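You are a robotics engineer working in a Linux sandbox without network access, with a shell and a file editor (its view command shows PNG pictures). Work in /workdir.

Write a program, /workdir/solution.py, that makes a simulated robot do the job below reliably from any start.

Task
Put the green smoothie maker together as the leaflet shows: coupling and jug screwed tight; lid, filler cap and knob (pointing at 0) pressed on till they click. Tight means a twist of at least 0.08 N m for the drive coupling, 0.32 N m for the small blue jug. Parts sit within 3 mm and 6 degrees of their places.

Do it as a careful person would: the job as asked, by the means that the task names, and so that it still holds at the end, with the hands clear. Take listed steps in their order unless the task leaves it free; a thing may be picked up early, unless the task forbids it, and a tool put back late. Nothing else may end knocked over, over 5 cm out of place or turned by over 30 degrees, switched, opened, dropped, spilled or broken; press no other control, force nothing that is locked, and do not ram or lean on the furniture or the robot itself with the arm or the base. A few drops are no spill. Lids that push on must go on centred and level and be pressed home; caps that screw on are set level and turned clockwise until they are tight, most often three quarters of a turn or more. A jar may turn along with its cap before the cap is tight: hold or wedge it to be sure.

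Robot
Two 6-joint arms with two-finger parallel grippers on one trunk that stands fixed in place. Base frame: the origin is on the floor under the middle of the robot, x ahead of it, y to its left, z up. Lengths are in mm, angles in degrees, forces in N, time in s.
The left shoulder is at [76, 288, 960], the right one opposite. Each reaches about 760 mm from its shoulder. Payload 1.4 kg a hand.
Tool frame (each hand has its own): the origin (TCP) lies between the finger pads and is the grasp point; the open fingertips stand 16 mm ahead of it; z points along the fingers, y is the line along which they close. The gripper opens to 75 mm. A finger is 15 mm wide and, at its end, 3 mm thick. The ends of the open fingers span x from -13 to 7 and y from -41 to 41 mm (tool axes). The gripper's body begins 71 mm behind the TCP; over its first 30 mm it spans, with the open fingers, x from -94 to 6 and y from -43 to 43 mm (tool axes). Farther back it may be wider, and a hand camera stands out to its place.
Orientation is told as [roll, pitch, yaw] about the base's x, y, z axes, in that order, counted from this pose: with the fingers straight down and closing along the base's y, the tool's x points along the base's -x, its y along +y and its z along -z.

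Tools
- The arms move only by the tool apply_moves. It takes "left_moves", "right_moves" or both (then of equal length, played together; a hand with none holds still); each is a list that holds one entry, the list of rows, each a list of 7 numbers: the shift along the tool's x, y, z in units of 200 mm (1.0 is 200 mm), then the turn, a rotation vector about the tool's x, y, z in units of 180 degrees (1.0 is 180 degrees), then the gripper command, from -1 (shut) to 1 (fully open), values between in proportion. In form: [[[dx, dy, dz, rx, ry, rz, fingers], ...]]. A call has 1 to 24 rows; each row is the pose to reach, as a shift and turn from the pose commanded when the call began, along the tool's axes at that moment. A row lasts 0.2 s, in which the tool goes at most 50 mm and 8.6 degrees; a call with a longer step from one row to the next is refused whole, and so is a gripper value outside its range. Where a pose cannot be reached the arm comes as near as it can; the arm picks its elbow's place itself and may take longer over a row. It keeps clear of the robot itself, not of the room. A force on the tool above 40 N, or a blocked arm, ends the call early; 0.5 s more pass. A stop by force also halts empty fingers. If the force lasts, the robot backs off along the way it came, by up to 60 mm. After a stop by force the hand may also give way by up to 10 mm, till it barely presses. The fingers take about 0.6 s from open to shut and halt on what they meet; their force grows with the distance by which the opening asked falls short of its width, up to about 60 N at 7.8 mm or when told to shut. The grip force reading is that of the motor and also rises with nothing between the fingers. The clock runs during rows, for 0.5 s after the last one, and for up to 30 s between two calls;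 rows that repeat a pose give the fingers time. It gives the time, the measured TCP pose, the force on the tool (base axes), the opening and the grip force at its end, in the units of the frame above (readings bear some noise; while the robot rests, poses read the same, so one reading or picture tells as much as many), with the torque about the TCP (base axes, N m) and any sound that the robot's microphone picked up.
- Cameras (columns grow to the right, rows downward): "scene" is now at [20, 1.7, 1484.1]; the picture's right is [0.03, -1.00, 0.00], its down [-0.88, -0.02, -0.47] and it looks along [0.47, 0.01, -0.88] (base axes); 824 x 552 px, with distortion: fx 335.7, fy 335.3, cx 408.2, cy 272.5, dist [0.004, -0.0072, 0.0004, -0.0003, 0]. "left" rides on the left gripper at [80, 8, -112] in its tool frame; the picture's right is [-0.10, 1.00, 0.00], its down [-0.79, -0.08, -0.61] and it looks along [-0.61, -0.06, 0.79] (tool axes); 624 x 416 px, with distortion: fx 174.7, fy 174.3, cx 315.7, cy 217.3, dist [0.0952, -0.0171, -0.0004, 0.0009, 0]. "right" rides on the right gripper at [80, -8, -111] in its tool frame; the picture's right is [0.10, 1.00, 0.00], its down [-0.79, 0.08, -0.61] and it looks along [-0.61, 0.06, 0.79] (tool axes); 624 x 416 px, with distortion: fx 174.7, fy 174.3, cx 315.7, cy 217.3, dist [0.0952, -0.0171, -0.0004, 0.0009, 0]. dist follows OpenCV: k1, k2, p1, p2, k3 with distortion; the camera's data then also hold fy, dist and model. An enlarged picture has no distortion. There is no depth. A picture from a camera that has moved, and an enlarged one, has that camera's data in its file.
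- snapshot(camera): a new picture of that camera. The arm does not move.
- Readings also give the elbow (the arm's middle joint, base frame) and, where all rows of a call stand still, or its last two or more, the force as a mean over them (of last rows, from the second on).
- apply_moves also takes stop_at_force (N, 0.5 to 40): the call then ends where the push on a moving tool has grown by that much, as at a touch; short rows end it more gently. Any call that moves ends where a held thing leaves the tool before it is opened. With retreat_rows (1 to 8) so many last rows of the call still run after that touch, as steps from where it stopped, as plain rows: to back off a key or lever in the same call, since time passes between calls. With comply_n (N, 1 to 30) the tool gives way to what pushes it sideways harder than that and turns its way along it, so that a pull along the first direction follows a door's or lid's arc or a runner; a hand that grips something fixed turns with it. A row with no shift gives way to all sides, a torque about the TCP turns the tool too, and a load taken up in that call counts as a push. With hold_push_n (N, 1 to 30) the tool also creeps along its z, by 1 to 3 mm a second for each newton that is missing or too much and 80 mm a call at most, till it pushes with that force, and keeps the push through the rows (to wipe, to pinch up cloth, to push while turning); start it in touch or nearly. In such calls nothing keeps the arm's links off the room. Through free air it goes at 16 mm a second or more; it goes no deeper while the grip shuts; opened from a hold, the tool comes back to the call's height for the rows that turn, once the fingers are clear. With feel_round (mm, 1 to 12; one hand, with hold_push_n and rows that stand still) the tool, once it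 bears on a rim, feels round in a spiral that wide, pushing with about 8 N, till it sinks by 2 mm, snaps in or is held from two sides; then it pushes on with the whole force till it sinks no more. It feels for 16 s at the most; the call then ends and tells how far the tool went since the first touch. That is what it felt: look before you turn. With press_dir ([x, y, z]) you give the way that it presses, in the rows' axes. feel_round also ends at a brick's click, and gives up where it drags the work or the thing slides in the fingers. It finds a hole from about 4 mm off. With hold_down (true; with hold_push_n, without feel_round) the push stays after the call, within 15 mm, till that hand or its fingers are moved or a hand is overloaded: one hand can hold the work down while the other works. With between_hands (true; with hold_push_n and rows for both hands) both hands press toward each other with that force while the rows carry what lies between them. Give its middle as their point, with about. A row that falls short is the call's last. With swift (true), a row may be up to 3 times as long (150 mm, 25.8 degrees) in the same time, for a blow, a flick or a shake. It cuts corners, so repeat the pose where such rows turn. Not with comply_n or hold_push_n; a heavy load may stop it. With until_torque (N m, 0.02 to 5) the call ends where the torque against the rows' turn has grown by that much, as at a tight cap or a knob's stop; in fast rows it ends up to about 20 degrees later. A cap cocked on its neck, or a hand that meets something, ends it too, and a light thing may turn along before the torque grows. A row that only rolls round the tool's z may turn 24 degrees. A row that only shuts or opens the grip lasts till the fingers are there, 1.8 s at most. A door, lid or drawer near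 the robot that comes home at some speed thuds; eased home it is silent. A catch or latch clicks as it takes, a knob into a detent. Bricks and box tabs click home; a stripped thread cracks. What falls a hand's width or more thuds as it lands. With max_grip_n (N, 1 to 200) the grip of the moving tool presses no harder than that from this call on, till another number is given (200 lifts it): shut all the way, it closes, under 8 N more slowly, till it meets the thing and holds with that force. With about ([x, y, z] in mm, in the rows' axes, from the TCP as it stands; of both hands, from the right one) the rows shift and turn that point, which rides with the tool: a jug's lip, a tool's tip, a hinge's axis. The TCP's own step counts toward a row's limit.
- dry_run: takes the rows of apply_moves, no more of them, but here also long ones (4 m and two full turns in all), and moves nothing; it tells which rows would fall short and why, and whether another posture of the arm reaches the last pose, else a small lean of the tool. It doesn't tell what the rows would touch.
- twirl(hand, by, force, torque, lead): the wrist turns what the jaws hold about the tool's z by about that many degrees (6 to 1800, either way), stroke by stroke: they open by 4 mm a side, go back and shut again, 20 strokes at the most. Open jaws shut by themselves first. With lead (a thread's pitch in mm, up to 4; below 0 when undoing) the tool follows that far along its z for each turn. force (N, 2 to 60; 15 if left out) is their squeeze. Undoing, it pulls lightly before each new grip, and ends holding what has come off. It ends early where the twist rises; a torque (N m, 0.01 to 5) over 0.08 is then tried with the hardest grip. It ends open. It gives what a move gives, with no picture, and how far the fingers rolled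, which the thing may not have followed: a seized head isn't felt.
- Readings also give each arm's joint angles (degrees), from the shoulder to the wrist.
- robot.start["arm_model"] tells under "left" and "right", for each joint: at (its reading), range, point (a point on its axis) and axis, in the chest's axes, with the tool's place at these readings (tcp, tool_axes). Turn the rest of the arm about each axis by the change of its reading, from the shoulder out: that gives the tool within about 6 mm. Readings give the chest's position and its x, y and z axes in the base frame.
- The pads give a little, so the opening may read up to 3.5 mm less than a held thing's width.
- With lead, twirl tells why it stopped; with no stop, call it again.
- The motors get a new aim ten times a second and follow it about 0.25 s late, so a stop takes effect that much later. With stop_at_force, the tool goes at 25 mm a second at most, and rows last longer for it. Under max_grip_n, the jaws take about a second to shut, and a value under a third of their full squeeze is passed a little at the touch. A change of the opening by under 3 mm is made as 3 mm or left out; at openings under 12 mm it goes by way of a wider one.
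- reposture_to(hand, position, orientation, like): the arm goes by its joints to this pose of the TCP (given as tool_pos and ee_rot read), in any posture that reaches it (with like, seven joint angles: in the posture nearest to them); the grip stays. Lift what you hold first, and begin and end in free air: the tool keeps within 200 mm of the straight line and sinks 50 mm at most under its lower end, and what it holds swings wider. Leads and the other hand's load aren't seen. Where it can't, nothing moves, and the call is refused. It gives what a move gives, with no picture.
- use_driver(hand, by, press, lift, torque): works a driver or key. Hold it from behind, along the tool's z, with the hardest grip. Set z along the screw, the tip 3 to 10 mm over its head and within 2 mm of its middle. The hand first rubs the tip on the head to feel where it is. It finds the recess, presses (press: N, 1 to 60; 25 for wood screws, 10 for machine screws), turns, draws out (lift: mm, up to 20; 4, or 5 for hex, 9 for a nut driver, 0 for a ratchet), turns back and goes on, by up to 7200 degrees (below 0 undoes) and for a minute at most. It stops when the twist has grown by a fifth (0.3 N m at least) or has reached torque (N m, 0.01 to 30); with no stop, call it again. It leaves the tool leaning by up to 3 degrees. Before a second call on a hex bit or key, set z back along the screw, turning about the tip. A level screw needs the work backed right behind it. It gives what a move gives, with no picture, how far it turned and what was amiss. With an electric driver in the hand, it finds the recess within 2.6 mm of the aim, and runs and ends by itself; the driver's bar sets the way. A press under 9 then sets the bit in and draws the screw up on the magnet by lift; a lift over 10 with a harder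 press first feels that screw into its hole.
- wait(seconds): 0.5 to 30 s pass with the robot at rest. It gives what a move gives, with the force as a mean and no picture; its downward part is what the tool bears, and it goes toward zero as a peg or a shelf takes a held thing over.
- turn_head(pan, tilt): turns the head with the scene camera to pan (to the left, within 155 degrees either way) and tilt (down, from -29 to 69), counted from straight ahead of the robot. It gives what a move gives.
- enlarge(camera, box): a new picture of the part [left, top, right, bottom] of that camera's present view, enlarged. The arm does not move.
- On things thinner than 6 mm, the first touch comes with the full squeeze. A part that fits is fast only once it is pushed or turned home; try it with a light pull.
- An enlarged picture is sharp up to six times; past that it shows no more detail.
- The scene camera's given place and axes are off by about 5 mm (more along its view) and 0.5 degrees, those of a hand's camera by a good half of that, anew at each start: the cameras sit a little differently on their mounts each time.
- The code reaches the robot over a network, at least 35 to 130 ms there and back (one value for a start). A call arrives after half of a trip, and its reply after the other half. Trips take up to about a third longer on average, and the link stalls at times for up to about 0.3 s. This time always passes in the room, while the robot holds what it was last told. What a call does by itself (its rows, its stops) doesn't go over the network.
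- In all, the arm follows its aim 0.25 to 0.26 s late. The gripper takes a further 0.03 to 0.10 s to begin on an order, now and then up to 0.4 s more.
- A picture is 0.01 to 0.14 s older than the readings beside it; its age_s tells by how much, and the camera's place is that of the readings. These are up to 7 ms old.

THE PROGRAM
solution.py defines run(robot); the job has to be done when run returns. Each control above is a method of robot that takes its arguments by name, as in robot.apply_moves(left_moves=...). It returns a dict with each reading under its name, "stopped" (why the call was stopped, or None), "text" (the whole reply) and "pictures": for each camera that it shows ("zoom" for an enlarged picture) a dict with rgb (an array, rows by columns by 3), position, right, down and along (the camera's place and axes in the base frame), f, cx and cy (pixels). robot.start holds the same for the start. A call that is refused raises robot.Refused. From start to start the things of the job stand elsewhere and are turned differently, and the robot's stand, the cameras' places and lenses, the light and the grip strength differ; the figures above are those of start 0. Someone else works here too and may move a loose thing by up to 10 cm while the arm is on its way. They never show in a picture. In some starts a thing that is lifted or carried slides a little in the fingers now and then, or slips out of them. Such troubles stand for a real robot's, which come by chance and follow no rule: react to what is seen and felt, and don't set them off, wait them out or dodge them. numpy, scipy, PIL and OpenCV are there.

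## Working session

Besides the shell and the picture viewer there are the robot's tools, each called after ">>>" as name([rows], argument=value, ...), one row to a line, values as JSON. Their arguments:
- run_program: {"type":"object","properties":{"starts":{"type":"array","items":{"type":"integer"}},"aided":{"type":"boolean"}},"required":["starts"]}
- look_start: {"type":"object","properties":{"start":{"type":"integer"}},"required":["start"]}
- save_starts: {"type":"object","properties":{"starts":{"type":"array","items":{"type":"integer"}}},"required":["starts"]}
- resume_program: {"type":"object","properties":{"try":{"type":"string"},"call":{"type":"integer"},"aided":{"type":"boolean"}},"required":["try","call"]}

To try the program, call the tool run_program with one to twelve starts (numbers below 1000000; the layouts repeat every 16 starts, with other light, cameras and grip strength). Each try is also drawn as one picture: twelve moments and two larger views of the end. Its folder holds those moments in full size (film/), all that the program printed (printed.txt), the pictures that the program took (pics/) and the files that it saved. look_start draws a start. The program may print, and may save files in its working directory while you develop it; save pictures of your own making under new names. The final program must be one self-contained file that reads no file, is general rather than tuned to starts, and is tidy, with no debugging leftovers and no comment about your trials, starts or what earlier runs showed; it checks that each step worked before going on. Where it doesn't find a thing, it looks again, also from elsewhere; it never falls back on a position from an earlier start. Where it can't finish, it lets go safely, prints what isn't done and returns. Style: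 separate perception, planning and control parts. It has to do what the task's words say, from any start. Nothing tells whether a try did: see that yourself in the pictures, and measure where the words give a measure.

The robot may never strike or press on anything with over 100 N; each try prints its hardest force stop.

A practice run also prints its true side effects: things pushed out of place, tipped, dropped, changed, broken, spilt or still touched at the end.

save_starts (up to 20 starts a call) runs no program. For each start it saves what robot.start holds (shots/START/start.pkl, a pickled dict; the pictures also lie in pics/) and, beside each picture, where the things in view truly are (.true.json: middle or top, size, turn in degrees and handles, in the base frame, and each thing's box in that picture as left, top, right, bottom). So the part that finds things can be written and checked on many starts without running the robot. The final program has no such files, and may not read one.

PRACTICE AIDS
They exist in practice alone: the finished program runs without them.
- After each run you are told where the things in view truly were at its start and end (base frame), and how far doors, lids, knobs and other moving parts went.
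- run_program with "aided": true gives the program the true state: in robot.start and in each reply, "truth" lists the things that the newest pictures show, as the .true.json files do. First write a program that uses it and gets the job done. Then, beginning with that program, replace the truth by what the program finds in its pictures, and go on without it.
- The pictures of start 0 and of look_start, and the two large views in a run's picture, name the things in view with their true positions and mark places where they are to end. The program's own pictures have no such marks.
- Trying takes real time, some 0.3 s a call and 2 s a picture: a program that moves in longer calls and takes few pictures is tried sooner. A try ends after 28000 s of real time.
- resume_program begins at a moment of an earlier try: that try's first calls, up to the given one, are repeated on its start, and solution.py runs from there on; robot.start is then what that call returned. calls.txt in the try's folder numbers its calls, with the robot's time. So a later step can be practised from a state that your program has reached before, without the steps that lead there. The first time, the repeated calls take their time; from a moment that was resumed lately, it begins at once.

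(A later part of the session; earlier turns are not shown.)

```bash
cd /workdir && cat src/h_control.py src/i_hand.py
```

```text
# =============================================================================
# Control
# =============================================================================


def tool_reading(reply, name):
    roll, pitch, yaw = reply[name + "_ee_rot"]
    return Pose(reply[name + "_tool_pos"], rot_z(yaw) @ rot([0, pitch, 0]) @ rot([roll, 0, 0]) @ TOOL_DOWN)


def between(start, end, step, turn):
    """Poses along the straight way from start (left out) to end."""
    distance, angle = start.gap(end)
    count = max(1, int(np.ceil(max(distance / step, angle / turn) - 1e-6)))
    return [start.toward(end, k / count) for k in range(1, count + 1)]


def pushing(pose, point, force, twist=0.0):
    """The load about the TCP that pushes down through a point and twists clockwise."""
    return np.concatenate([-force * UP, np.cross(point - pose.p, -force * UP) / 1000 - twist * UP])


def zoom_box(picture, local, radii):
    """The 3:2 box of a camera's plain picture that shows spheres given in the camera's frame."""
    height, width = picture["rgb"].shape[:2]
    depth = np.maximum(local[:, 2:], 20.0)
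    flat = np.clip(local[:, :2] / depth, -1.8, 1.8)
    square = np.sum(flat ** 2, axis=1, keepdims=True)
    k1, k2 = picture["dist"][:2]
    pixels = flat * (1 + k1 * square + k2 * square ** 2) * picture["f"] + [picture["cx"], picture["cy"]]
    spans = np.reshape(radii, (-1, 1)) * picture["f"] * np.sqrt(1 + square) / depth
    low, high = np.maximum((pixels - spans).min(axis=0), 0), np.minimum((pixels + spans).max(axis=0), [width, height])
    half = np.clip(np.max((high - low) / [3, 2]), height / 12, height / 2 - 1) * np.array([1.5, 1])
    middle = np.clip((low + high) / 2, half, [width, height] - half)
    return [int(v) for v in (*(middle - half), *(middle + half))]


class Head:
    """Looks at the table with the scene camera."""

    def __init__(self, robot):
        self.robot, self.lens = robot, None

    def glance(self):
        self.robot.turn_head(pan=0, tilt=57)
        self.lens = self.robot.snapshot(camera="scene")["pictures"]["scene"]
        return self.look(WORKTOP[::10, ::10].reshape(-1, 3), 25)

    def look(self, points, radii):
        box = zoom_box(self.lens, camera_pose(self.lens).inv @ np.atleast_2d(points), radii)
        return View(self.robot.enlarge(camera="scene", box=box)["pictures"]["zoom"])


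class Arm:
    """Moves one hand to true poses, through soft joints that have friction, and looks with its camera."""

    STIFFNESS = np.array([80.0, 80.0, 80.0, 10.0, 10.0, 10.0])
    SAG = np.array([0.0, 0.0, -0.25, 0.2, 0.0, 0.0])
    FRICTION = np.array([0.22, 0.72, 0.55, 0.3, 0.3, 0.3])
    PLAY = np.array([0.16, 0.0, 0.0, 0.0, 0.0, 0.0])

    def __init__(self, robot, name):
        self.robot, self.name = robot, name
        self.side = 1 if name == "left" else -1
        self.linkage = Linkage(self.side)
        self.snaps, self.ways, self.burden = 0, None, (np.zeros(3), 0.0)
        self.read(robot.start)
        self.command, self.opening, self.load = self.reading, self.width, np.zeros(6)
        self.lens = robot.start["pictures"][name]
        self.mount = self.reading.inv @ camera_pose(self.lens)
        self.calibration = Calibration(self.side, self.mount)

    def read(self, reply):
        self.reading = tool_reading(reply, self.name)
        self.place = {"position": reply[self.name + "_tool_pos"], "orientation": reply[self.name + "_ee_rot"],
                      "like": reply[self.name + "_joint angles"]}
        self.width = reply[self.name + "_grip_width"]
        self.force, self.torque = np.array(reply[self.name + "_wrist_force"]), np.array(reply[self.name + "_torque"])
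        self.stopped = reply.get("stopped") or ""
        self.fell_short = "out of reach" in reply["text"]
        self.snaps += any(word in line for line in reply["text"].lower().splitlines() if "heard" in line
                          for word in ("snap", "click"))

    @property
    def lag(self):
        """How far each joint's aim lies beyond its reading."""
        return self.linkage.inverse(self.command) - self.linkage.inverse(self.reading)

    @property
    def joints(self):
        """The joint readings, less the play that the motors have taken up."""
        return self.linkage.inverse(self.reading) - self.PLAY * np.clip(self.lag / 0.2, -1, 1)

    @property
    def pose(self):
        return self.calibration.tool(self.joints)

    def glance(self):
        return View(self.robot.snapshot(camera=self.name)["pictures"][self.name], self.calibration.camera(self.joints))

    def look(self, points, radii):
        """An enlarged picture of what lies within the radii of the points, taken at rest."""
        for _ in range(3):
            local = self.calibration.camera(self.joints).inv @ np.atleast_2d(points)
            picture = self.robot.enlarge(camera=self.name, box=zoom_box(self.lens, local, radii))["pictures"]["zoom"]
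            before, self.reading = self.reading, camera_pose(picture) @ self.mount.inv
            if before.gap(self.reading)[0] < 1.2:
                break
            self.send([self.command])
        view = View(picture, self.calibration.camera(self.joints))
        view.joints = self.joints
        return view

    def send(self, commands, **options):
        """Runs commanded poses as rows; tells whether all of them ran."""
        rows = []
        for command in commands:
            rows += between(rows[-1] if rows else self.command, command, 49.0, 8.4)
        for first in range(0, len(rows), 24):
            steps = [self.command.inv @ row for row in rows[first:first + 24]]
            grip = float(np.clip(self.opening / 37.5 - 1, -1, 1))
            moves = [[[*map(float, step.p / 200), *map(float, rot_vector(step.R) / 180), grip] for step in steps]]
            self.read(self.robot.apply_moves(**{self.name + "_moves": moves}, **options))
            if self.stopped or self.fell_short:
                self.command, self.load = self.reading, np.zeros(6)
                if not self.stopped:
                    self.read(self.robot.reposture_to(hand=self.name, **self.place))
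                    self.stopped = "the arm can't get there"
                return False
            self.command = rows[first + len(steps) - 1]
        return True

    def rest(self):
        self.send([self.command] * 3)

    def strain(self, joints, load):
        """How far the joints' aims must lead for the hand to exert a force (N) and a torque about the TCP (N m)."""
        jacobian = self.linkage.jacobian(joints, self.linkage.forward(joints).p)
        return np.degrees(jacobian.T @ (load * [1e-3, 1e-3, 1e-3, 1, 1, 1]) / self.STIFFNESS)

    def bear_weight(self, point=(0, 0, 0), weight=0.0):
        self.burden = (point, weight)

    def carrying(self, pose):
        """The load that bears the burden: a weight at a point in the hand."""
        return pushing(pose, pose @ self.burden[0], -self.burden[1])

    def aims(self, poses, load, insist):
        """Commands that lead each joint by its friction and its share of the load, to pass through the poses."""
        joints, offsets = self.joints, self.calibration.offsets
        band = self.FRICTION + self.PLAY
        lead = self.linkage.inverse(self.command) - joints - self.SAG - self.strain(joints, self.load)
        lead = np.clip(lead, *np.outer([-1, 1], band * (3 if insist else 1)))
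        commands = []
        for count, pose in enumerate(poses, 1):
            target = self.calibration.linkage.inverse(pose, JOINT_LOW[2] - 3 + offsets[2]) - offsets
            way, travel = np.sign(target - joints), np.abs(target - joints)
            lead += np.minimum(travel / (0.2 * band), 1) ** 2 * way * np.maximum(band - way * lead, 0)
            share = self.load + (load - self.load) * min(1, count / min(len(poses), 6))
            commands.append(self.linkage.forward(target + lead + self.SAG + self.strain(target, share)))
            joints = target
        return commands

    def move(self, *poses, step=35.0, turn=6.5, load=None, insist=False, **options):
        """Moves along straight ways through the poses, exerting a load; tells whether it got through."""
        load = (np.zeros(6) if load is None else np.array(load, float)) + self.carrying(poses[-1])
        path = [self.pose]
        for pose in poses:
            path += between(path[-1], pose, step, turn)
        path += path[-1:] * (int(np.linalg.norm(load - self.load) / 4) + 2 - len(path))
        commands = self.aims(path[1:], load, insist)
        self.load, self.ways = load, None
        return self.send(commands, **options)

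    def settle(self, pose):
        """Creeps until the TCP is at the pose's place."""
        for _ in range(4):
            off = pose.p - self.pose.p
            if np.linalg.norm(off) < 1.2:
                break
            self.creep(self.pose.p, [[*0.9 * off, 0]])
        self.relax()

    def relax(self):
        """Takes the joints' aims back to where they bear the burden and nothing else."""
        self.load, self.ways = self.carrying(self.pose), None
        self.send([self.linkage.forward(self.joints + self.SAG + self.strain(self.joints, self.load))])

    def creep(self, point, steps, push=0.0):
        """Shifts a point in the hand by small steps (x, y, z, turn) and leans on what it meets with push N.

        Only the wrist and the shoulder move; the swing and the elbow stay put in their friction.
        """
        joints, aim = self.joints, self.linkage.inverse(self.command)
        if self.ways is None:
            rest = joints + self.SAG + self.strain(joints, self.load)
            self.ways = np.clip((aim - rest) / self.FRICTION, -1, 1) * [0, 1, 0, 1, 1, 1]
            aim = rest + self.ways * self.FRICTION
        load = pushing(self.pose, point, push) + self.carrying(self.pose)
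        aim += self.strain(joints, load - self.load)
        jacobian = np.radians(self.calibration.linkage.jacobian(joints + self.calibration.offsets, point)[[0, 1, 2, 5]])
        jacobian[3] = np.degrees(jacobian[3])
        commands, ways = [], self.ways
        for step in np.array(steps, float):
            change = np.zeros(6)
            change[1] = np.linalg.solve(jacobian[:, [1, 3, 4, 5]], step)[0]
            change[1] *= change[1] * step[2] < 0
            change[3:] = np.linalg.solve(jacobian[[0, 1, 3], 3:], (step - jacobian @ change)[[0, 1, 3]])
            turned = np.where(np.abs(change) > 0.04, np.sign(change), ways)
            aim = aim + change + (turned - ways) * self.FRICTION
            commands.append(self.linkage.forward(aim))
            ways = turned
        self.load = load
        self.ways = ways if self.send(commands) else None

    def set_opening(self, opening, **options):
        self.opening = opening
        self.send([self.command], **options)
        return self.width


# =============================================================================
# Control: what a hand does with the things
# =============================================================================


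class Hand:
    """Takes, carries, sets in, turns and presses parts with one arm, checking by its camera."""

    VANTAGES = ((0, 35, 70, 95), (0, 15, 120, 110), (40, 30, 40, 75), (-40, 30, 40, 75), (0, 55, 0, 80))

    def __init__(self, robot, name, scene):
        self.arm, self.scene = Arm(robot, name), scene
        self.planner = Planner(self.arm.calibration)
        self.mount_known = self.calibrated = False
        self.part = self.home = self.grasp = None

    def inspect(self, name, *spheres, **options):
        return self.scene.inspect(self.arm, name, *spheres, **options)

    def move(self, *poses, **options):
        if not self.arm.move(*poses, **options):
            if "left the tool" in self.arm.stopped:
                self.forget_part()
            raise Trouble(self.arm.stopped.split(";")[0])

    def forget_part(self):
        if self.part:
            self.scene.things[self.part] = self.scene.things[self.part] if self.seated else self.part_pose
            del self.scene.held[self.part]
        self.part = None
        self.arm.bear_weight()

    @property
    def part_pose(self):
        return self.arm.pose @ self.scene.held[self.part]

    @property
    def seated(self):
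        return self.part in self.scene.mounted and self.part != "base"

    def travel(self, pose):
        spheres = hand_spheres(max(self.arm.opening, self.arm.width), self.arm.side)
        if self.part:
            spheres = np.vstack([spheres, part_spheres(self.part, self.scene.held[self.part])])
        self.move(*self.planner.route(self.arm.pose, pose, spheres, self.scene.around()), pose)

    def park(self):
        pose = Pose([230, 430 * self.arm.side, 1000], tool_axes(0, 0))
        if self.arm.pose.gap(pose)[0] > 30:
            self.travel(pose)

    def calibrate(self, vantages=VANTAGES):
        """Looks at the fingers and, from several sides, at the base to learn where the hand truly is."""
        calibration = self.arm.calibration
        calibration.add_landmark(self.scene.things["base"])
        self.arm.opening, hits, misses = 75, 0, 0
        for vantage in vantages:
            pose = self.planner.vantage(self.scene.things["base"] @ (COLLAR_TOP * UP), *vantage, self.scene.around())
            if pose is None:
                continue
            self.travel(pose)
            if not self.mount_known:
                self.mount_known = calibration.fit_mount(self.arm.look(self.arm.pose.p, 48), self.arm.width)
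            rough = len(calibration.sightings) < 2
            view, fit = self.scene.sight(self.arm, "base", reach=40 if rough else 16 if hits else 25, tilt=5 if rough else 3)
            if fit.quality > 0.75:
                calibration.note(view, fit)
                self.scene.update("base", calibration.landmark())
            hits, misses = hits + (fit.quality > 0.75), misses + (fit.quality <= 0.75)
            if misses > 1:
                break
        self.calibrated = len(calibration.sightings) > 2
        if misses > 1 or not (hits and self.calibrated):
            raise Trouble("the base is not where it was")

    # ---- taking and letting go ----

    def approach(self, name, grasp):
        """Brings the open hand over a thing and looks; tells whether it lies as it was thought to."""
        grip, expected = GRIPS[name], self.scene.things[name]
        self.arm.opening = grip.opening
        pose = grip.pose(expected, *grasp).raised(top_of(name) - grip.height + 10)
        if name in self.scene.mounted and name != "base":
            self.travel(pose)
            found = self.inspect(name, reach=14)
        else:
            self.travel(pose.raised(4) @ Pose((0, 0, -18)))
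            found = self.inspect(name, reach=25, tilt=max(2.0, expected.tilt))
        return expected.gap(found)[0] < 12 and (name not in MARKED or abs(wrap(expected.yaw - found.yaw)) < 6)

    def grip(self, name, grasp):
        """Lowers the open fingers round a thing that they are over and shuts them."""
        grip, tilt = GRIPS[name], 1.5 + (self.scene.things[name].tilt > 3) * 2.5
        hover = grip.pose(self.scene.things[name], *grasp).raised(top_of(name) - grip.height + 6)
        if hover.gap(self.arm.pose)[0] > 8:
            self.move(hover)
            self.inspect(name, tilt=tilt)
        pose = grip.pose(self.scene.things[name], *grasp)
        if self.planner.margin(pose) < -1:
            raise Trouble(f"the {name} is out of reach")
        self.move(pose.raised(3), step=7)
        self.arm.settle(pose)
        log('reach', name, self.arm.pose.p - pose.p)  # dev
        self.arm.set_opening(0, max_grip_n=grip.force)
        self.part, self.grasp, self.home = name, grasp, self.scene.things[name]
        self.scene.held[name] = self.arm.pose.inv @ self.home
        self.home = self.inspect(name, tilt=2 * tilt)
        self.scene.update(name, self.home)

    def take(self, name, cost):
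        """Lifts a loose part in a grasp that suits its seat; gives the turn that it is to have there."""
        for _ in range(3):
            grasp, turn = self.planner.transfer(name, self.scene, cost)
            if self.approach(name, grasp):
                break
        self.grip(name, grasp)
        self.arm.bear_weight(self.scene.held[name] @ (top_of(name) / 2 * UP), GRIPS[name].weight)
        want = self.arm.pose.raised(25)  # dev
        self.move(self.arm.pose.raised(25), step=10)
        log('sag', name, self.arm.pose.p - want.p)  # dev
        self.check_hold()
        return turn

    def check_hold(self):
        """Finds where the part sits in the fingers; it may have slid in them or out of them."""
        for reach, tilt in ((8, 3), (16, 10)):
            _, fit = self.scene.sight(self.arm, self.part, reach=reach, tilt=tilt)
            if fit.quality >= self.scene.SURE:
                self.scene.held[self.part] = self.arm.pose.inv @ fit.pose
                return
        raise Trouble(f"the {self.part} has slipped")

    def seize(self, name, angle):
        """Grips a part on its seat so that it can be turned toward that angle."""
        grasp = self.planner.stroke(name, self.scene, angle)
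        self.approach(name, grasp)
        self.grip(name, grasp)

    def let_go(self):
        """Opens the fingers and draws them up off the part."""
        name, grip = self.part, GRIPS[self.part]
        self.scene.things[name] = upright(self.scene.things[name].p, self.part_pose.yaw)
        self.forget_part()
        self.arm.relax()
        self.arm.set_opening(14 if name == "ring" else grip.opening)
        self.move(self.arm.pose.raised(top_of(name) - grip.height + 12), step=10)

    def put_back(self):
        """Sets a loose part down where it came from; one that has caught on its seat stays there."""
        if self.part and self.part not in self.scene.mounted:
            start = self.arm.pose
            self.move(start.raised(16), step=5)
            if self.arm.pose.p[2] - start.p[2] < 7 and self.planner.margin(start.raised(16)) > 0:
                self.move(start, step=5)
                self.scene.things[self.part] = self.part_pose
                self.scene.mounted.append(self.part)
            else:
                pose = self.home @ self.scene.held[self.part].inv
                self.travel(pose.raised(20))
                self.move(pose.raised(3), step=6)
                self.lower()

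    def release(self):
        if self.part:
            self.let_go()
        elif self.arm.opening == 0:
            self.arm.set_opening(24)

    def pull(self, target):
        """Slides the base over the table by its collar, or by the foot that stands in the collar."""
        name = "foot" if "foot" in self.scene.mounted else "base"
        for _ in range(3):
            grasp = self.planner.drag(name, self.scene, target)
            if self.approach(name, grasp):
                break
        self.grip(name, grasp)
        start, way = self.arm.pose, (target - self.scene.things["base"].p) * [1, 1, 0]
        self.move(start.shifted(way), load=[*9 * unit(way), 0, 0, 0], step=10)
        self.scene.update("base", upright(self.scene.things["base"].p + (self.part_pose.p - self.home.p) * [1, 1, 0],
                                          self.scene.things["base"].yaw + wrap(self.part_pose.yaw - self.home.yaw)))
        self.let_go()

    # ---- setting in ----

    def gauge(self, seat, keyed=False):
        """How far the held part is from its seat (x, y, z, yaw), by a picture of the host."""
        spec = SEATS[self.part]
        self.inspect(*spec.watch, reach=6)
        seat, part = self.scene.things[spec.host] @ seat, self.part_pose
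        report(self, seat, 'gauge')  # dev
        return np.append(part.p - seat.p, wrap(part.yaw - seat.yaw) * keyed)

    def set_in(self, turn):
        """Carries the held part over its seat and steers it in."""
        name, spec = self.part, SEATS[self.part]
        seat = spec.pose @ upright((0, 0, 0), turn)
        far = unit(self.scene.held[name].inv.p * [-1, -1, 0])
        if spec.tip:
            seat = seat @ Pose().turned(spec.tip * np.cross(UP, far), SHAPES[name].radius * far).shifted(-1.5 * far)

        def over(rise):
            return (self.scene.things[spec.host] @ seat).raised(spec.entry + rise) @ self.scene.held[name].inv

        clear = max(22.0, TABLE + COLLAR_TOP + 16 - self.scene.seat(name).p[2] - spec.entry)
        for rise in (clear, 22, 22):
            self.travel(over(rise))
            self.inspect(*spec.watch, reach=20)
            self.check_hold()
            if self.planner.margin(over(8)) < -1:
                raise Trouble(f"the seat of the {name} is out of reach")
            if self.arm.pose.gap(over(22))[0] < 12:
                break
        self.move(over(8), step=8)
        if not (self.steer(seat, spec) or self.feel_round(seat, spec)):
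            raise Trouble(f"the {name} does not go in")
        if spec.tip:
            down = self.gauge(seat)[2] - 3
            self.arm.creep(self.part_pose.p, [[*(self.part_pose.R @ far)[:2] * 1.2, -down / 2, 0]] * 2)
        else:
            self.lower()
        self.scene.things[name] = self.scene.seat(name, turn)
        self.scene.mounted.append(name)
        self.grasp = (bearing(self.arm.pose.R[:, 1]) - 90, *self.grasp[1:])

    def steer(self, seat, spec):
        """Lowers the part in small steps while keeping it over its seat; tells whether it went in."""
        for _ in range(12):
            off = self.gauge(seat, bool(spec.period))
            high, true = off[2] - spec.entry, np.linalg.norm(off[:2]) < 0.5 and abs(off[3]) < 0.7
            if high < -1.5:
                break
            down = high + 4 if true and high < 2.5 or high < 0.4 else max(0.0, 0.7 * (high - 1.2))
            self.arm.creep(self.part_pose.p, [[-off[0], -off[1], 0, -off[3]], [0, 0, -down / 2, 0], [0, 0, -down / 2, 0]])
            if down > high:
                break
        self.check_hold()
        return self.gauge(seat)[2] - spec.entry < -1.5

    def feel_round(self, seat, spec):
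        """Slides the part in a spiral on the host's rim until it sinks."""
        way = [[*(0.8 + a / 600) * heading(a)[:2], 0, 3 * bool(spec.period) * np.sin(np.radians(0.31 * a))]
               for a in np.arange(0, 73) * 36.0]
        steps = np.diff(np.vstack([np.zeros(4), way]), axis=0)
        for first in range(0, 72, 12):
            self.arm.creep(self.part_pose.p, steps[first:first + 12], 0.7)
            if self.gauge(seat)[2] - spec.entry < -1.5:
                return True
        return False

    def lower(self):
        """Lets the held part down until it rests."""
        for _ in range(6):
            before = self.arm.pose.p[2]
            self.arm.creep(self.part_pose.p, [[0, 0, -2, 0]] * 2)
            if before - self.arm.pose.p[2] < 1.5:
                break
        self.arm.bear_weight()

    # ---- fastening ----

    def leaning(self, pose, force):
        """The load that leans on the held part, through its axis as far as the grip allows."""
        axis = (pose @ self.scene.held[self.part]).p
        return pushing(pose, axis + (pose.p - axis) * (0.5 if GRIPS[self.part].wall else 0.0), force)

    def press(self):
        """Presses the held part until it snaps in; tells whether it did."""
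        heard, rest = self.arm.snaps, self.arm.pose
        for force in range(8, 50, 4):
            self.move(self.arm.pose.raised(-1), load=self.leaning(self.arm.pose, force))
            log('press', force, fp(self.part_pose), self.arm.robot.tinfo(self.part), self.arm.robot.tinfo('base'))  # dev
            if self.arm.snaps > heard or self.arm.force[2] > 34:
                break
        self.move(rest)
        return self.arm.snaps > heard

    def twist(self, angle):
        """Turns the held part on its seat as far toward that angle as the arm can; tells how far that is."""
        angle = self.planner.free_way(self.part, self.scene, self.grasp, angle)
        self.turn_about(self.arm.pose, self.part_pose.p, 0, angle, 1.0)
        return angle

    def turn_about(self, start, axis, begin, end, push):
        poses = [start.turned(a * UP, axis) for a in np.linspace(begin, end, int(abs(end - begin) / 3) + 2)[1:]]
        self.move(*poses, load=self.leaning(poses[-1], push))

    def resistance(self, axis):
        """The torque (N m) against a clockwise turn about an upright axis."""
        return self.arm.torque[2] + np.cross(self.arm.pose.p - axis, self.arm.force)[2] / 1000

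    def screw(self):
        """Turns the held part clockwise for one stroke; tells whether it has become tight."""
        start, axis, target = self.arm.pose, self.part_pose.p, TORQUES[self.part]
        stroke = -self.planner.free_way(self.part, self.scene, self.grasp, -120)
        turned = strained = torque = 0.0
        while turned < stroke:
            step = min(stroke - turned, 3.0 if torque > 0.55 * target else 5 + 10 * target)
            self.turn_about(start, axis, -turned, -turned - step, 2.0)
            turned, torque = turned + step, self.resistance(axis)
            if torque > target:
                self.arm.rest()
                torque = self.resistance(axis)
            strained = (strained + step) * (torque > 0.7 * target)
            log('turn %.0f' % turned, 'hand %.1f' % rot_vector(self.arm.pose.R @ start.R.T)[2], 'T %.2f' % torque, self.part_pose.p - axis, self.arm.robot.tinfo(self.part)[-30:], 'base %.0f' % self.arm.robot.true('base').yaw)  # dev
            if torque > target or strained > 24:
                return True
        return False

    def examine(self, name):
        """A released part's pose as seen from its seat."""
        _, host = self.scene.sight(self.arm, *SEATS[name].watch, reach=10)
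        if host.quality >= 0.75:
            self.scene.update(SEATS[name].watch[0], host.pose)
        _, fit = self.scene.sight(self.arm, name, reach=6, tilt=4)
        if fit.quality < self.scene.SURE:
            raise Trouble(f"the {name} is not on its seat")
        self.scene.things[name] = fit.pose
        found = self.scene.seat(name).inv @ fit.pose
        log('examine', name, fp(found), self.arm.robot.tinfo(name), self.arm.robot.tinfo('base'))  # dev
        return found
```

```bash
cd /workdir && cat src/j_job.py src/e_survey.py harness.py exp5.py
```

```text
# =============================================================================
# The job
# =============================================================================


class Job:
    """The leaflet's steps in their order; each is checked, and tried again after a fresh look if it fails."""

    ATTEMPTS = 6

    def __init__(self, robot):
        self.scene = Scene()
        self.head = Head(robot, self.scene)
        self.hands = [Hand(robot, name, self.scene) for name in ("left", "right")]
        self.users = {}
        self.fastened = set()
        self.refused = robot.Refused

    def run(self):
        steps = {"knob": self.fit_knob, "coupling": self.screw_on, "foot": self.set_in, "ring": self.set_in,
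                 "jug": self.screw_on, "lid": self.press_on, "cap": self.press_on}
        to_do, fresh = list(steps), True
        for name, step in steps.items():
            for _ in range(self.ATTEMPTS):
                try:
                    if fresh:
                        self.survey()
                    step(self.get_ready(name), name)
                    fresh = False
                    break
                except (Trouble, self.refused) as trouble:
                    print(f"{name}: {trouble}")
                    log('TROUBLE', name, trouble)  # dev
                    self.free_hands()
                    fresh = True
            else:
                break
            to_do.remove(name)
            log('DONE', name)  # dev
        self.free_hands()
        print("Not done: " + ", ".join(to_do) if to_do else "The smoothie maker is put together.")

    def free_hands(self):
        for hand in self.hands:
            for action in (hand.put_back, hand.release, hand.park, hand.park):
                try:
                    action()
                except (Trouble, self.refused) as trouble:
                    print(f"{hand.arm.name} hand: {trouble}")

    def survey(self):
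        for hand in self.hands:
            hand.park()
        self.head.survey()

    def get_ready(self, name):
        """The hand for a part, calibrated, with the other hand parked and the base within reach."""
        if name not in self.scene.mounted:
            if name not in self.scene.things:
                self.search(name)
            self.users[name] = min(self.hands, key=lambda hand: np.linalg.norm(hand.arm.linkage.root - self.scene.things[name].p))
        hand = self.users[name]
        for other in self.hands:
            if other is not hand:
                other.park()
        if not hand.calibrated:
            hand.calibrate()
        target = None if "jug" in self.scene.mounted else handier_place(self.scene, self.head.is_free)
        if target is not None:
            hand.pull(target)
            hand.calibrate(Hand.VANTAGES[2:4])
        return hand

    # ---- the steps ----

    def bring(self, hand, name, cost=np.zeros_like):
        """Takes a part to its seat unless it is there already."""
        if name not in self.scene.mounted:
            turn, period = hand.take(name, cost), SEATS[name].period
            hand.set_in(turn - wrap(turn, period) if period and abs(wrap(turn, period)) < 3 else turn)

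    def check(self, hand, name, lowest=-2.5, highest=2.5, tilt=4.0):
        """Lets go of a part and makes sure that it is on its seat; if not, it counts as loose again."""
        if hand.part:
            hand.let_go()
        else:
            hand.approach(name, hand.planner.stroke(name, self.scene, 0))
        found = hand.examine(name)
        if np.linalg.norm(found.p[:2]) > 4 or not lowest < found.p[2] < highest or found.tilt > tilt:
            if name not in self.fastened:
                self.scene.mounted.remove(name)
            raise Trouble(f"the {name} does not sit right")
        return found

    def set_in(self, hand, name):
        period = SEATS[name].period
        self.bring(hand, name, (lambda turns: 10.0 * (np.abs(wrap(turns, period)) > 2.6)) if period else np.zeros_like)
        self.check(hand, name)

    def fit_knob(self, hand, name):
        self.bring(hand, name, lambda turns: 0.6 * (np.abs(turns) > 2.6) + 0.5 * (np.abs(turns) > 100))
        for _ in range(8):
            if name in self.fastened:
                break
            if not hand.part:
                hand.seize(name, -self.check(hand, name, highest=8).yaw)
            askew = hand.gauge(SEATS[name].pose, True)[3]
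            if abs(askew) < 1.5:
                self.snap_in(hand, name)
            elif abs(askew + hand.twist(-askew)) > 1:
                hand.let_go()
        if abs(self.check(hand, name).yaw) > 6 or name not in self.fastened:
            raise Trouble("the knob does not point at 0")

    def snap_in(self, hand, name):
        if not hand.press():
            raise Trouble(f"the {name} does not click")
        self.fastened.add(name)

    def press_on(self, hand, name):
        self.bring(hand, name)
        if name not in self.fastened:
            if not hand.part:
                hand.seize(name, 0)
            self.snap_in(hand, name)
        self.check(hand, name)

    def screw_on(self, hand, name):
        self.bring(hand, name)
        for _ in range(16):
            if name in self.fastened:
                break
            if not hand.part:
                hand.seize(name, -120)
            if hand.screw():
                self.fastened.add(name)
            self.check(hand, name, -5, 8)
        if name not in self.fastened:
            raise Trouble(f"the {name} does not get tight")


def run(robot):
    Job(robot).run()


# =============================================================================
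# Perception: finding the things on the table
# =============================================================================

# How a thing stands out from what is round it (brightness, red against green, yellow against blue), where on it
# that shows, at which radii round that point, and at which radius its surroundings lie. The knob is known by its pointer.
LOOKS = {
    "base": ((0.0, -0.22, 0.0), (0, 0, 30), (20, 45), 105),
    "jug": ((-0.05, -0.12, -0.19), (0, 0, 85), (15, 38), 98),
    "lid": ((-0.9, 0.0, 0.0), (0, 0, 15), (25, 48), 80),
    "cap": ((0.15, 0.11, 0.66), (0, 0, 20), (6, 15), 40),
    "ring": ((-0.2, 0.45, 0.22), (0, 0, 8), (26,), 46),
    "foot": ((-0.45, -0.05, -0.05), (0, 0, 22), (14, 28), 58),
    "coupling": ((-0.72, 0.0, 0.0), (0, 0, 7), (6, 10), 26),
    "knob": ((-0.12, 0.12, 0.06), (9, 0, 18), (1.2,), 7),
}
WORKTOP = np.stack(np.meshgrid(np.arange(140, 880, 3.0), np.arange(-570, 570, 3.0), TRAY, indexing="ij"), axis=-1)[:, :, 0]
WITHIN_REACH = np.any([np.linalg.norm((WORKTOP - Linkage(side).root)[..., :2], axis=-1) < 790 for side in (-1, 1)], axis=0)


def tones_round(view, points, radii):
    """The picture's tones on level circles round the points."""
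    return np.array([sample(view.tone, view.project(points + offset)) for radius in radii for offset in circle(radius)])


def likeness(view, name, points):
    """How much the colours at the points, against those nearly all round them, are a thing's; about 1 at best."""
    colour, _, radii, outside = LOOKS[name]
    weights = np.array([1.0, 3.0, 2.5], np.float32)
    contrasts = (tones_round(view, points, radii).mean(axis=0) - tones_round(view, points, [outside])) * weights
    colour = colour * weights / np.sum((colour * weights) ** 2)
    along = np.sort(contrasts @ colour, axis=0)[2]
    across = np.linalg.norm(np.cross(np.median(contrasts, axis=0), colour), axis=-1)
    return (np.minimum(along, 1 + 0.1 * np.tanh(along - 1)) - across / np.maximum(along, 1)) * view.shows(view.project(points))


def likely_places(view, name):
    """The places on the worktop that look most like a thing, best first."""
    _, middle, radii, outside = LOOKS[name]
    score = np.maximum(likeness(view, name, WORKTOP + middle[2] * UP), 0).astype(np.float32)
    score = cv2.GaussianBlur(score, (0, 0), (outside - radii[-1]) / 12) * WITHIN_REACH
    span = 2 * int(SHAPES[name].radius / 3) + 1
    peaks = (score == cv2.dilate(score, np.ones((span, span)))) & (score > 0.1)
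    return WORKTOP[peaks][np.argsort(-score[peaks])]


def level_of(name):
    return {"base": TABLE, "ring": TRAY + 7}.get(name, TRAY)


def verify(view, name, shape, place):
    """The best fit of a thing that stands near a place; it counts for nothing where the colours are wrong."""
    guess = upright([*place[:2], level_of(name)])
    fit = locate(view, shape, [guess], 20 + 1.2 * shape.radius, slack=(20, 20, 4, 1, 1, 15), sweep=180 * (name in MARKED))
    return fit.quality * (likeness(view, name, fit.pose @ [LOOKS[name][1]])[0] > 0), fit.pose


def find(eye, view, name, shape, known):
    """A thing's pose, or None, from enlargements of the likely places in an eye's view that no known thing takes up."""
    def taken(point):
        return any(np.linalg.norm((point - pose.p)[:2]) < SHAPES[other].radius + 8 for other, pose in known.items())

    needed = np.interp(shape.radius, [16, 22, 50], [0.72, 0.6, 0.45])
    best = (needed, None)
    for place in [place for place in likely_places(view, name) if not taken(place)][:8]:
        close = eye.look(place + shape.height / 2 * UP, {"base": 135, "jug": 105}.get(name, 1.5 * shape.radius + 15) + shape.height / 4)
        quality, pose = verify(close, name, shape, place)
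        show(close, [(shape, pose)], 'find%s %.2f' % (name, quality), flip=False)  # dev
        log('find', name, place[:2], fp(pose), 'q %.2f' % quality, 'true', eye.robot.tinfo(name))  # dev
        if quality > best[0] and not taken(pose.p):
            best = (quality, pose)
        if best[0] > needed + 0.1:
            break
    return best[1]


class Worktop:
    """Tells from the head's view where nothing lies. The base and its shadow's rim count as bare table."""

    def __init__(self, view, base):
        self.view = view
        slopes = [cv2.Sobel(view.tone, cv2.CV_32F, *way) / 8 for way in ((1, 0), (0, 1))]
        self.cluttered = cv2.dilate(np.float32(np.linalg.norm(np.dstack(slopes), axis=2) > 0.03), np.ones((3, 3)))
        redness = cv2.GaussianBlur(view.tone[..., 1], (0, 0), 2)
        beside = sample(redness, view.project(base @ circle(85, 36)))
        table = np.median(beside[beside > np.percentile(beside, 75) - 0.09])
        covered = np.maximum(self.cluttered, redness > table + 0.045)
        tower = np.vstack([circle(75, 36), circle(72, 36) + 45 * UP, circle(58, 36) + 125 * UP])
        panel = [corner for edge in box_edges((0, -56, 0), (148, 56, 40)) for corner in edge]
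        for solid in (tower, panel):
            cv2.fillConvexPoly(covered, cv2.convexHull(np.round(view.project(base @ solid)).astype(np.int32)), 0)
        self.covered = cv2.morphologyEx(covered, cv2.MORPH_OPEN, np.ones((2 * int(7 * view.scale(base.p)) + 1,) * 2))

    def plain(self, points):
        return sample(self.cluttered, self.view.project(points)) < 0.5

    def bare(self, points):
        return sample(self.covered, self.view.project(points)) < 0.5


def survey(head, scene):
    """Finds the base, with what is mounted on it, and the loose parts; what isn't seen stays as it was."""
    view, seen = head.glance(), {}
    for name in LOOKS:
        if name == "base" or name not in scene.mounted:
            pose = find(head, view, name, scene.shape(name, whole=True), seen)
            if pose:
                seen[name] = pose
                scene.update(name, upright([*pose.p[:2], level_of(name)], pose.yaw))
                scene.places.append(pose.p)
    if "base" in seen:
        scene.worktop = Worktop(view, scene.things["base"])
    return seen


# ---- development harness ----
import pickle, time, os, sys, traceback
np.set_printoptions(precision=1, suppress=True, linewidth=200)
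KEY = dict(knob='knob', coupling='coupling', ring='ring', foot='foot', base='base', cap='cap', lid='lid', jug='blue')
def true_pose(tr, n):
    t = [t for t in tr if KEY[n] in t['name']]
    if not t: return None
    t = t[0]; p = np.array(t['centre']); p[2] = t['foot_top_z'][0]
    if n == 'base': return upright(p, t['yaw'] - 90) @ Pose([-35.5, 0, 0])
    if n == 'jug': return upright(p, t['yaw'] + 180) @ Pose([-21.5, 0, 0])
    if n == 'knob': return upright(p, t['yaw'] + 180)
    return upright(p, t['yaw'])
LOG = [None]
def log(*a):
    if LOG[0] is None: LOG[0] = open('log.txt', 'w')
    print(*a, file=LOG[0], flush=True)
def fp(P):
    return 'None' if P is None else '%s yaw %.1f tilt %.1f' % (P.p, P.yaw, P.tilt)
SKIP = ('time', 'left_', 'right_', 'chest', 'head', 'left j', 'right j', 'truth', 'stops so far')
class Logged:
    def __init__(s, robot, n=0):
        s.r = robot; s.start = robot.start; s.Refused = robot.Refused; s.n = n; s.truth = {}; s.note(robot.start); s.t = robot.start['time']
    def note(s, r):
        for t in r.get('truth') or []:
            s.truth[t['name']] = t
    def true(s, n): return true_pose(list(s.truth.values()), n)
    def tinfo(s, n):
        t = [t for t in s.truth.values() if KEY[n] in t['name']]
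        return '%s %s tilt %s' % (n, fp(s.true(n))[:-9], t[0]['tilt']) if t else n + ' ?'
    def __getattr__(s, name):
        f = getattr(s.r, name)
        def call(**kw):
            s.n += 1
            r = f(**kw); s.note(r); s.t = r.get('time', s.t)
            if name in ('enlarge', 'snapshot', 'dry_run'): return r
            hands = [h for h in ('left', 'right') if h + '_moves' in kw or kw.get('hand') == h]
            o = {k: (np.round(v, 2).tolist() if isinstance(v, list) else v) for k, v in kw.items() if not k.endswith('_moves')}
            extra = [l for l in r['text'].split('\n') if l.strip() and not l.startswith(SKIP)]
            log('  #%d t%.1f %s %s' % (s.n, s.t, name[:5], o or ''), *['%s rows %d p%s F%s T%s w%.1f/%.0f' % (h[0], len(kw.get(h + '_moves', [[]])[0]), np.array(r[h + '_tool_pos']), np.array(r[h + '_wrist_force']), r[h + '_torque'], r[h + '_grip_width'], r[h + '_gripper_force']) for h in hands], ' | '.join(extra)[:260])
            return r
        return call
NPIC = [0]
def show(view, items, tag, others=(), flip=True):
    im = ((view.rgb[..., ::-1] / 255.) ** .7 * 255).astype(np.uint8).copy()
    for sh, pose in items:
        p, t = visible_edges(view, sh, pose, others)
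        for u in view.project(pose @ p):
            if abs(u).max() < 5000: cv2.circle(im, tuple(np.round(u * 16).astype(int)), 12, (255, 0, 255), -1, cv2.LINE_AA, 4)
    if flip: im = cv2.rotate(im, cv2.ROTATE_180)
    NPIC[0] += 1; cv2.putText(im, '%d %s' % (NPIC[0], tag), (4, 16), 0, .55, (0, 255, 255), 1)
    os.makedirs('dbg', exist_ok=True)
    nm = lambda sh: next((k for k in SHAPES if SHAPES[k] is sh), getattr(sh, 'half', 0) * 2)
    pickle.dump(dict(f=view.f, c=view.centre, png=cv2.imencode('.png', view.rgb)[1], cam=(view.pose.p, view.pose.R), items=[(nm(a), b.p, b.R) for a, b in items], others=[(nm(a), b.p, b.R) for a, b in others]), open('dbg/%03d_%s.pkl' % (NPIC[0], tag.split()[0]), 'wb'))
    cv2.imwrite('dbg/%03d_%s.jpg' % (NPIC[0], tag.split()[0]), im)

def report(H, seat, tag):
    name = H.part; P = H.part_pose; p = Pose(P.p - seat.p, P.R @ seat.R.T); sp = SEATS[name]; rb = H.arm.robot
    t, h = rb.true(name), rb.true(sp.host)
    log(tag, name, 'est', fp(p), '| true', None if t is None or h is None else t.p - (h @ sp.pose).p, rb.tinfo(name)[-18:])

class Head:
    def __init__(s, rb, S): s.rb, s.S = rb, S
    def survey(s):
        rb, S = s.rb, s.S; rb.turn_head(pan=0, tilt=57); rb.snapshot(camera='scene')
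        for n in KEY:
            if (n == 'base' or n not in S.mounted) and rb.true(n): S.update(n, rb.true(n).shifted(np.random.randn(3) * [3, 3, 0]))
        s.y = S.things['base'].p[1]
    def is_free(s, p): return (p[:, 0] > 352) & (abs(p[:, 1] - s.y) < 78)

def run(robot):
    Job(Logged(robot)).run()
```

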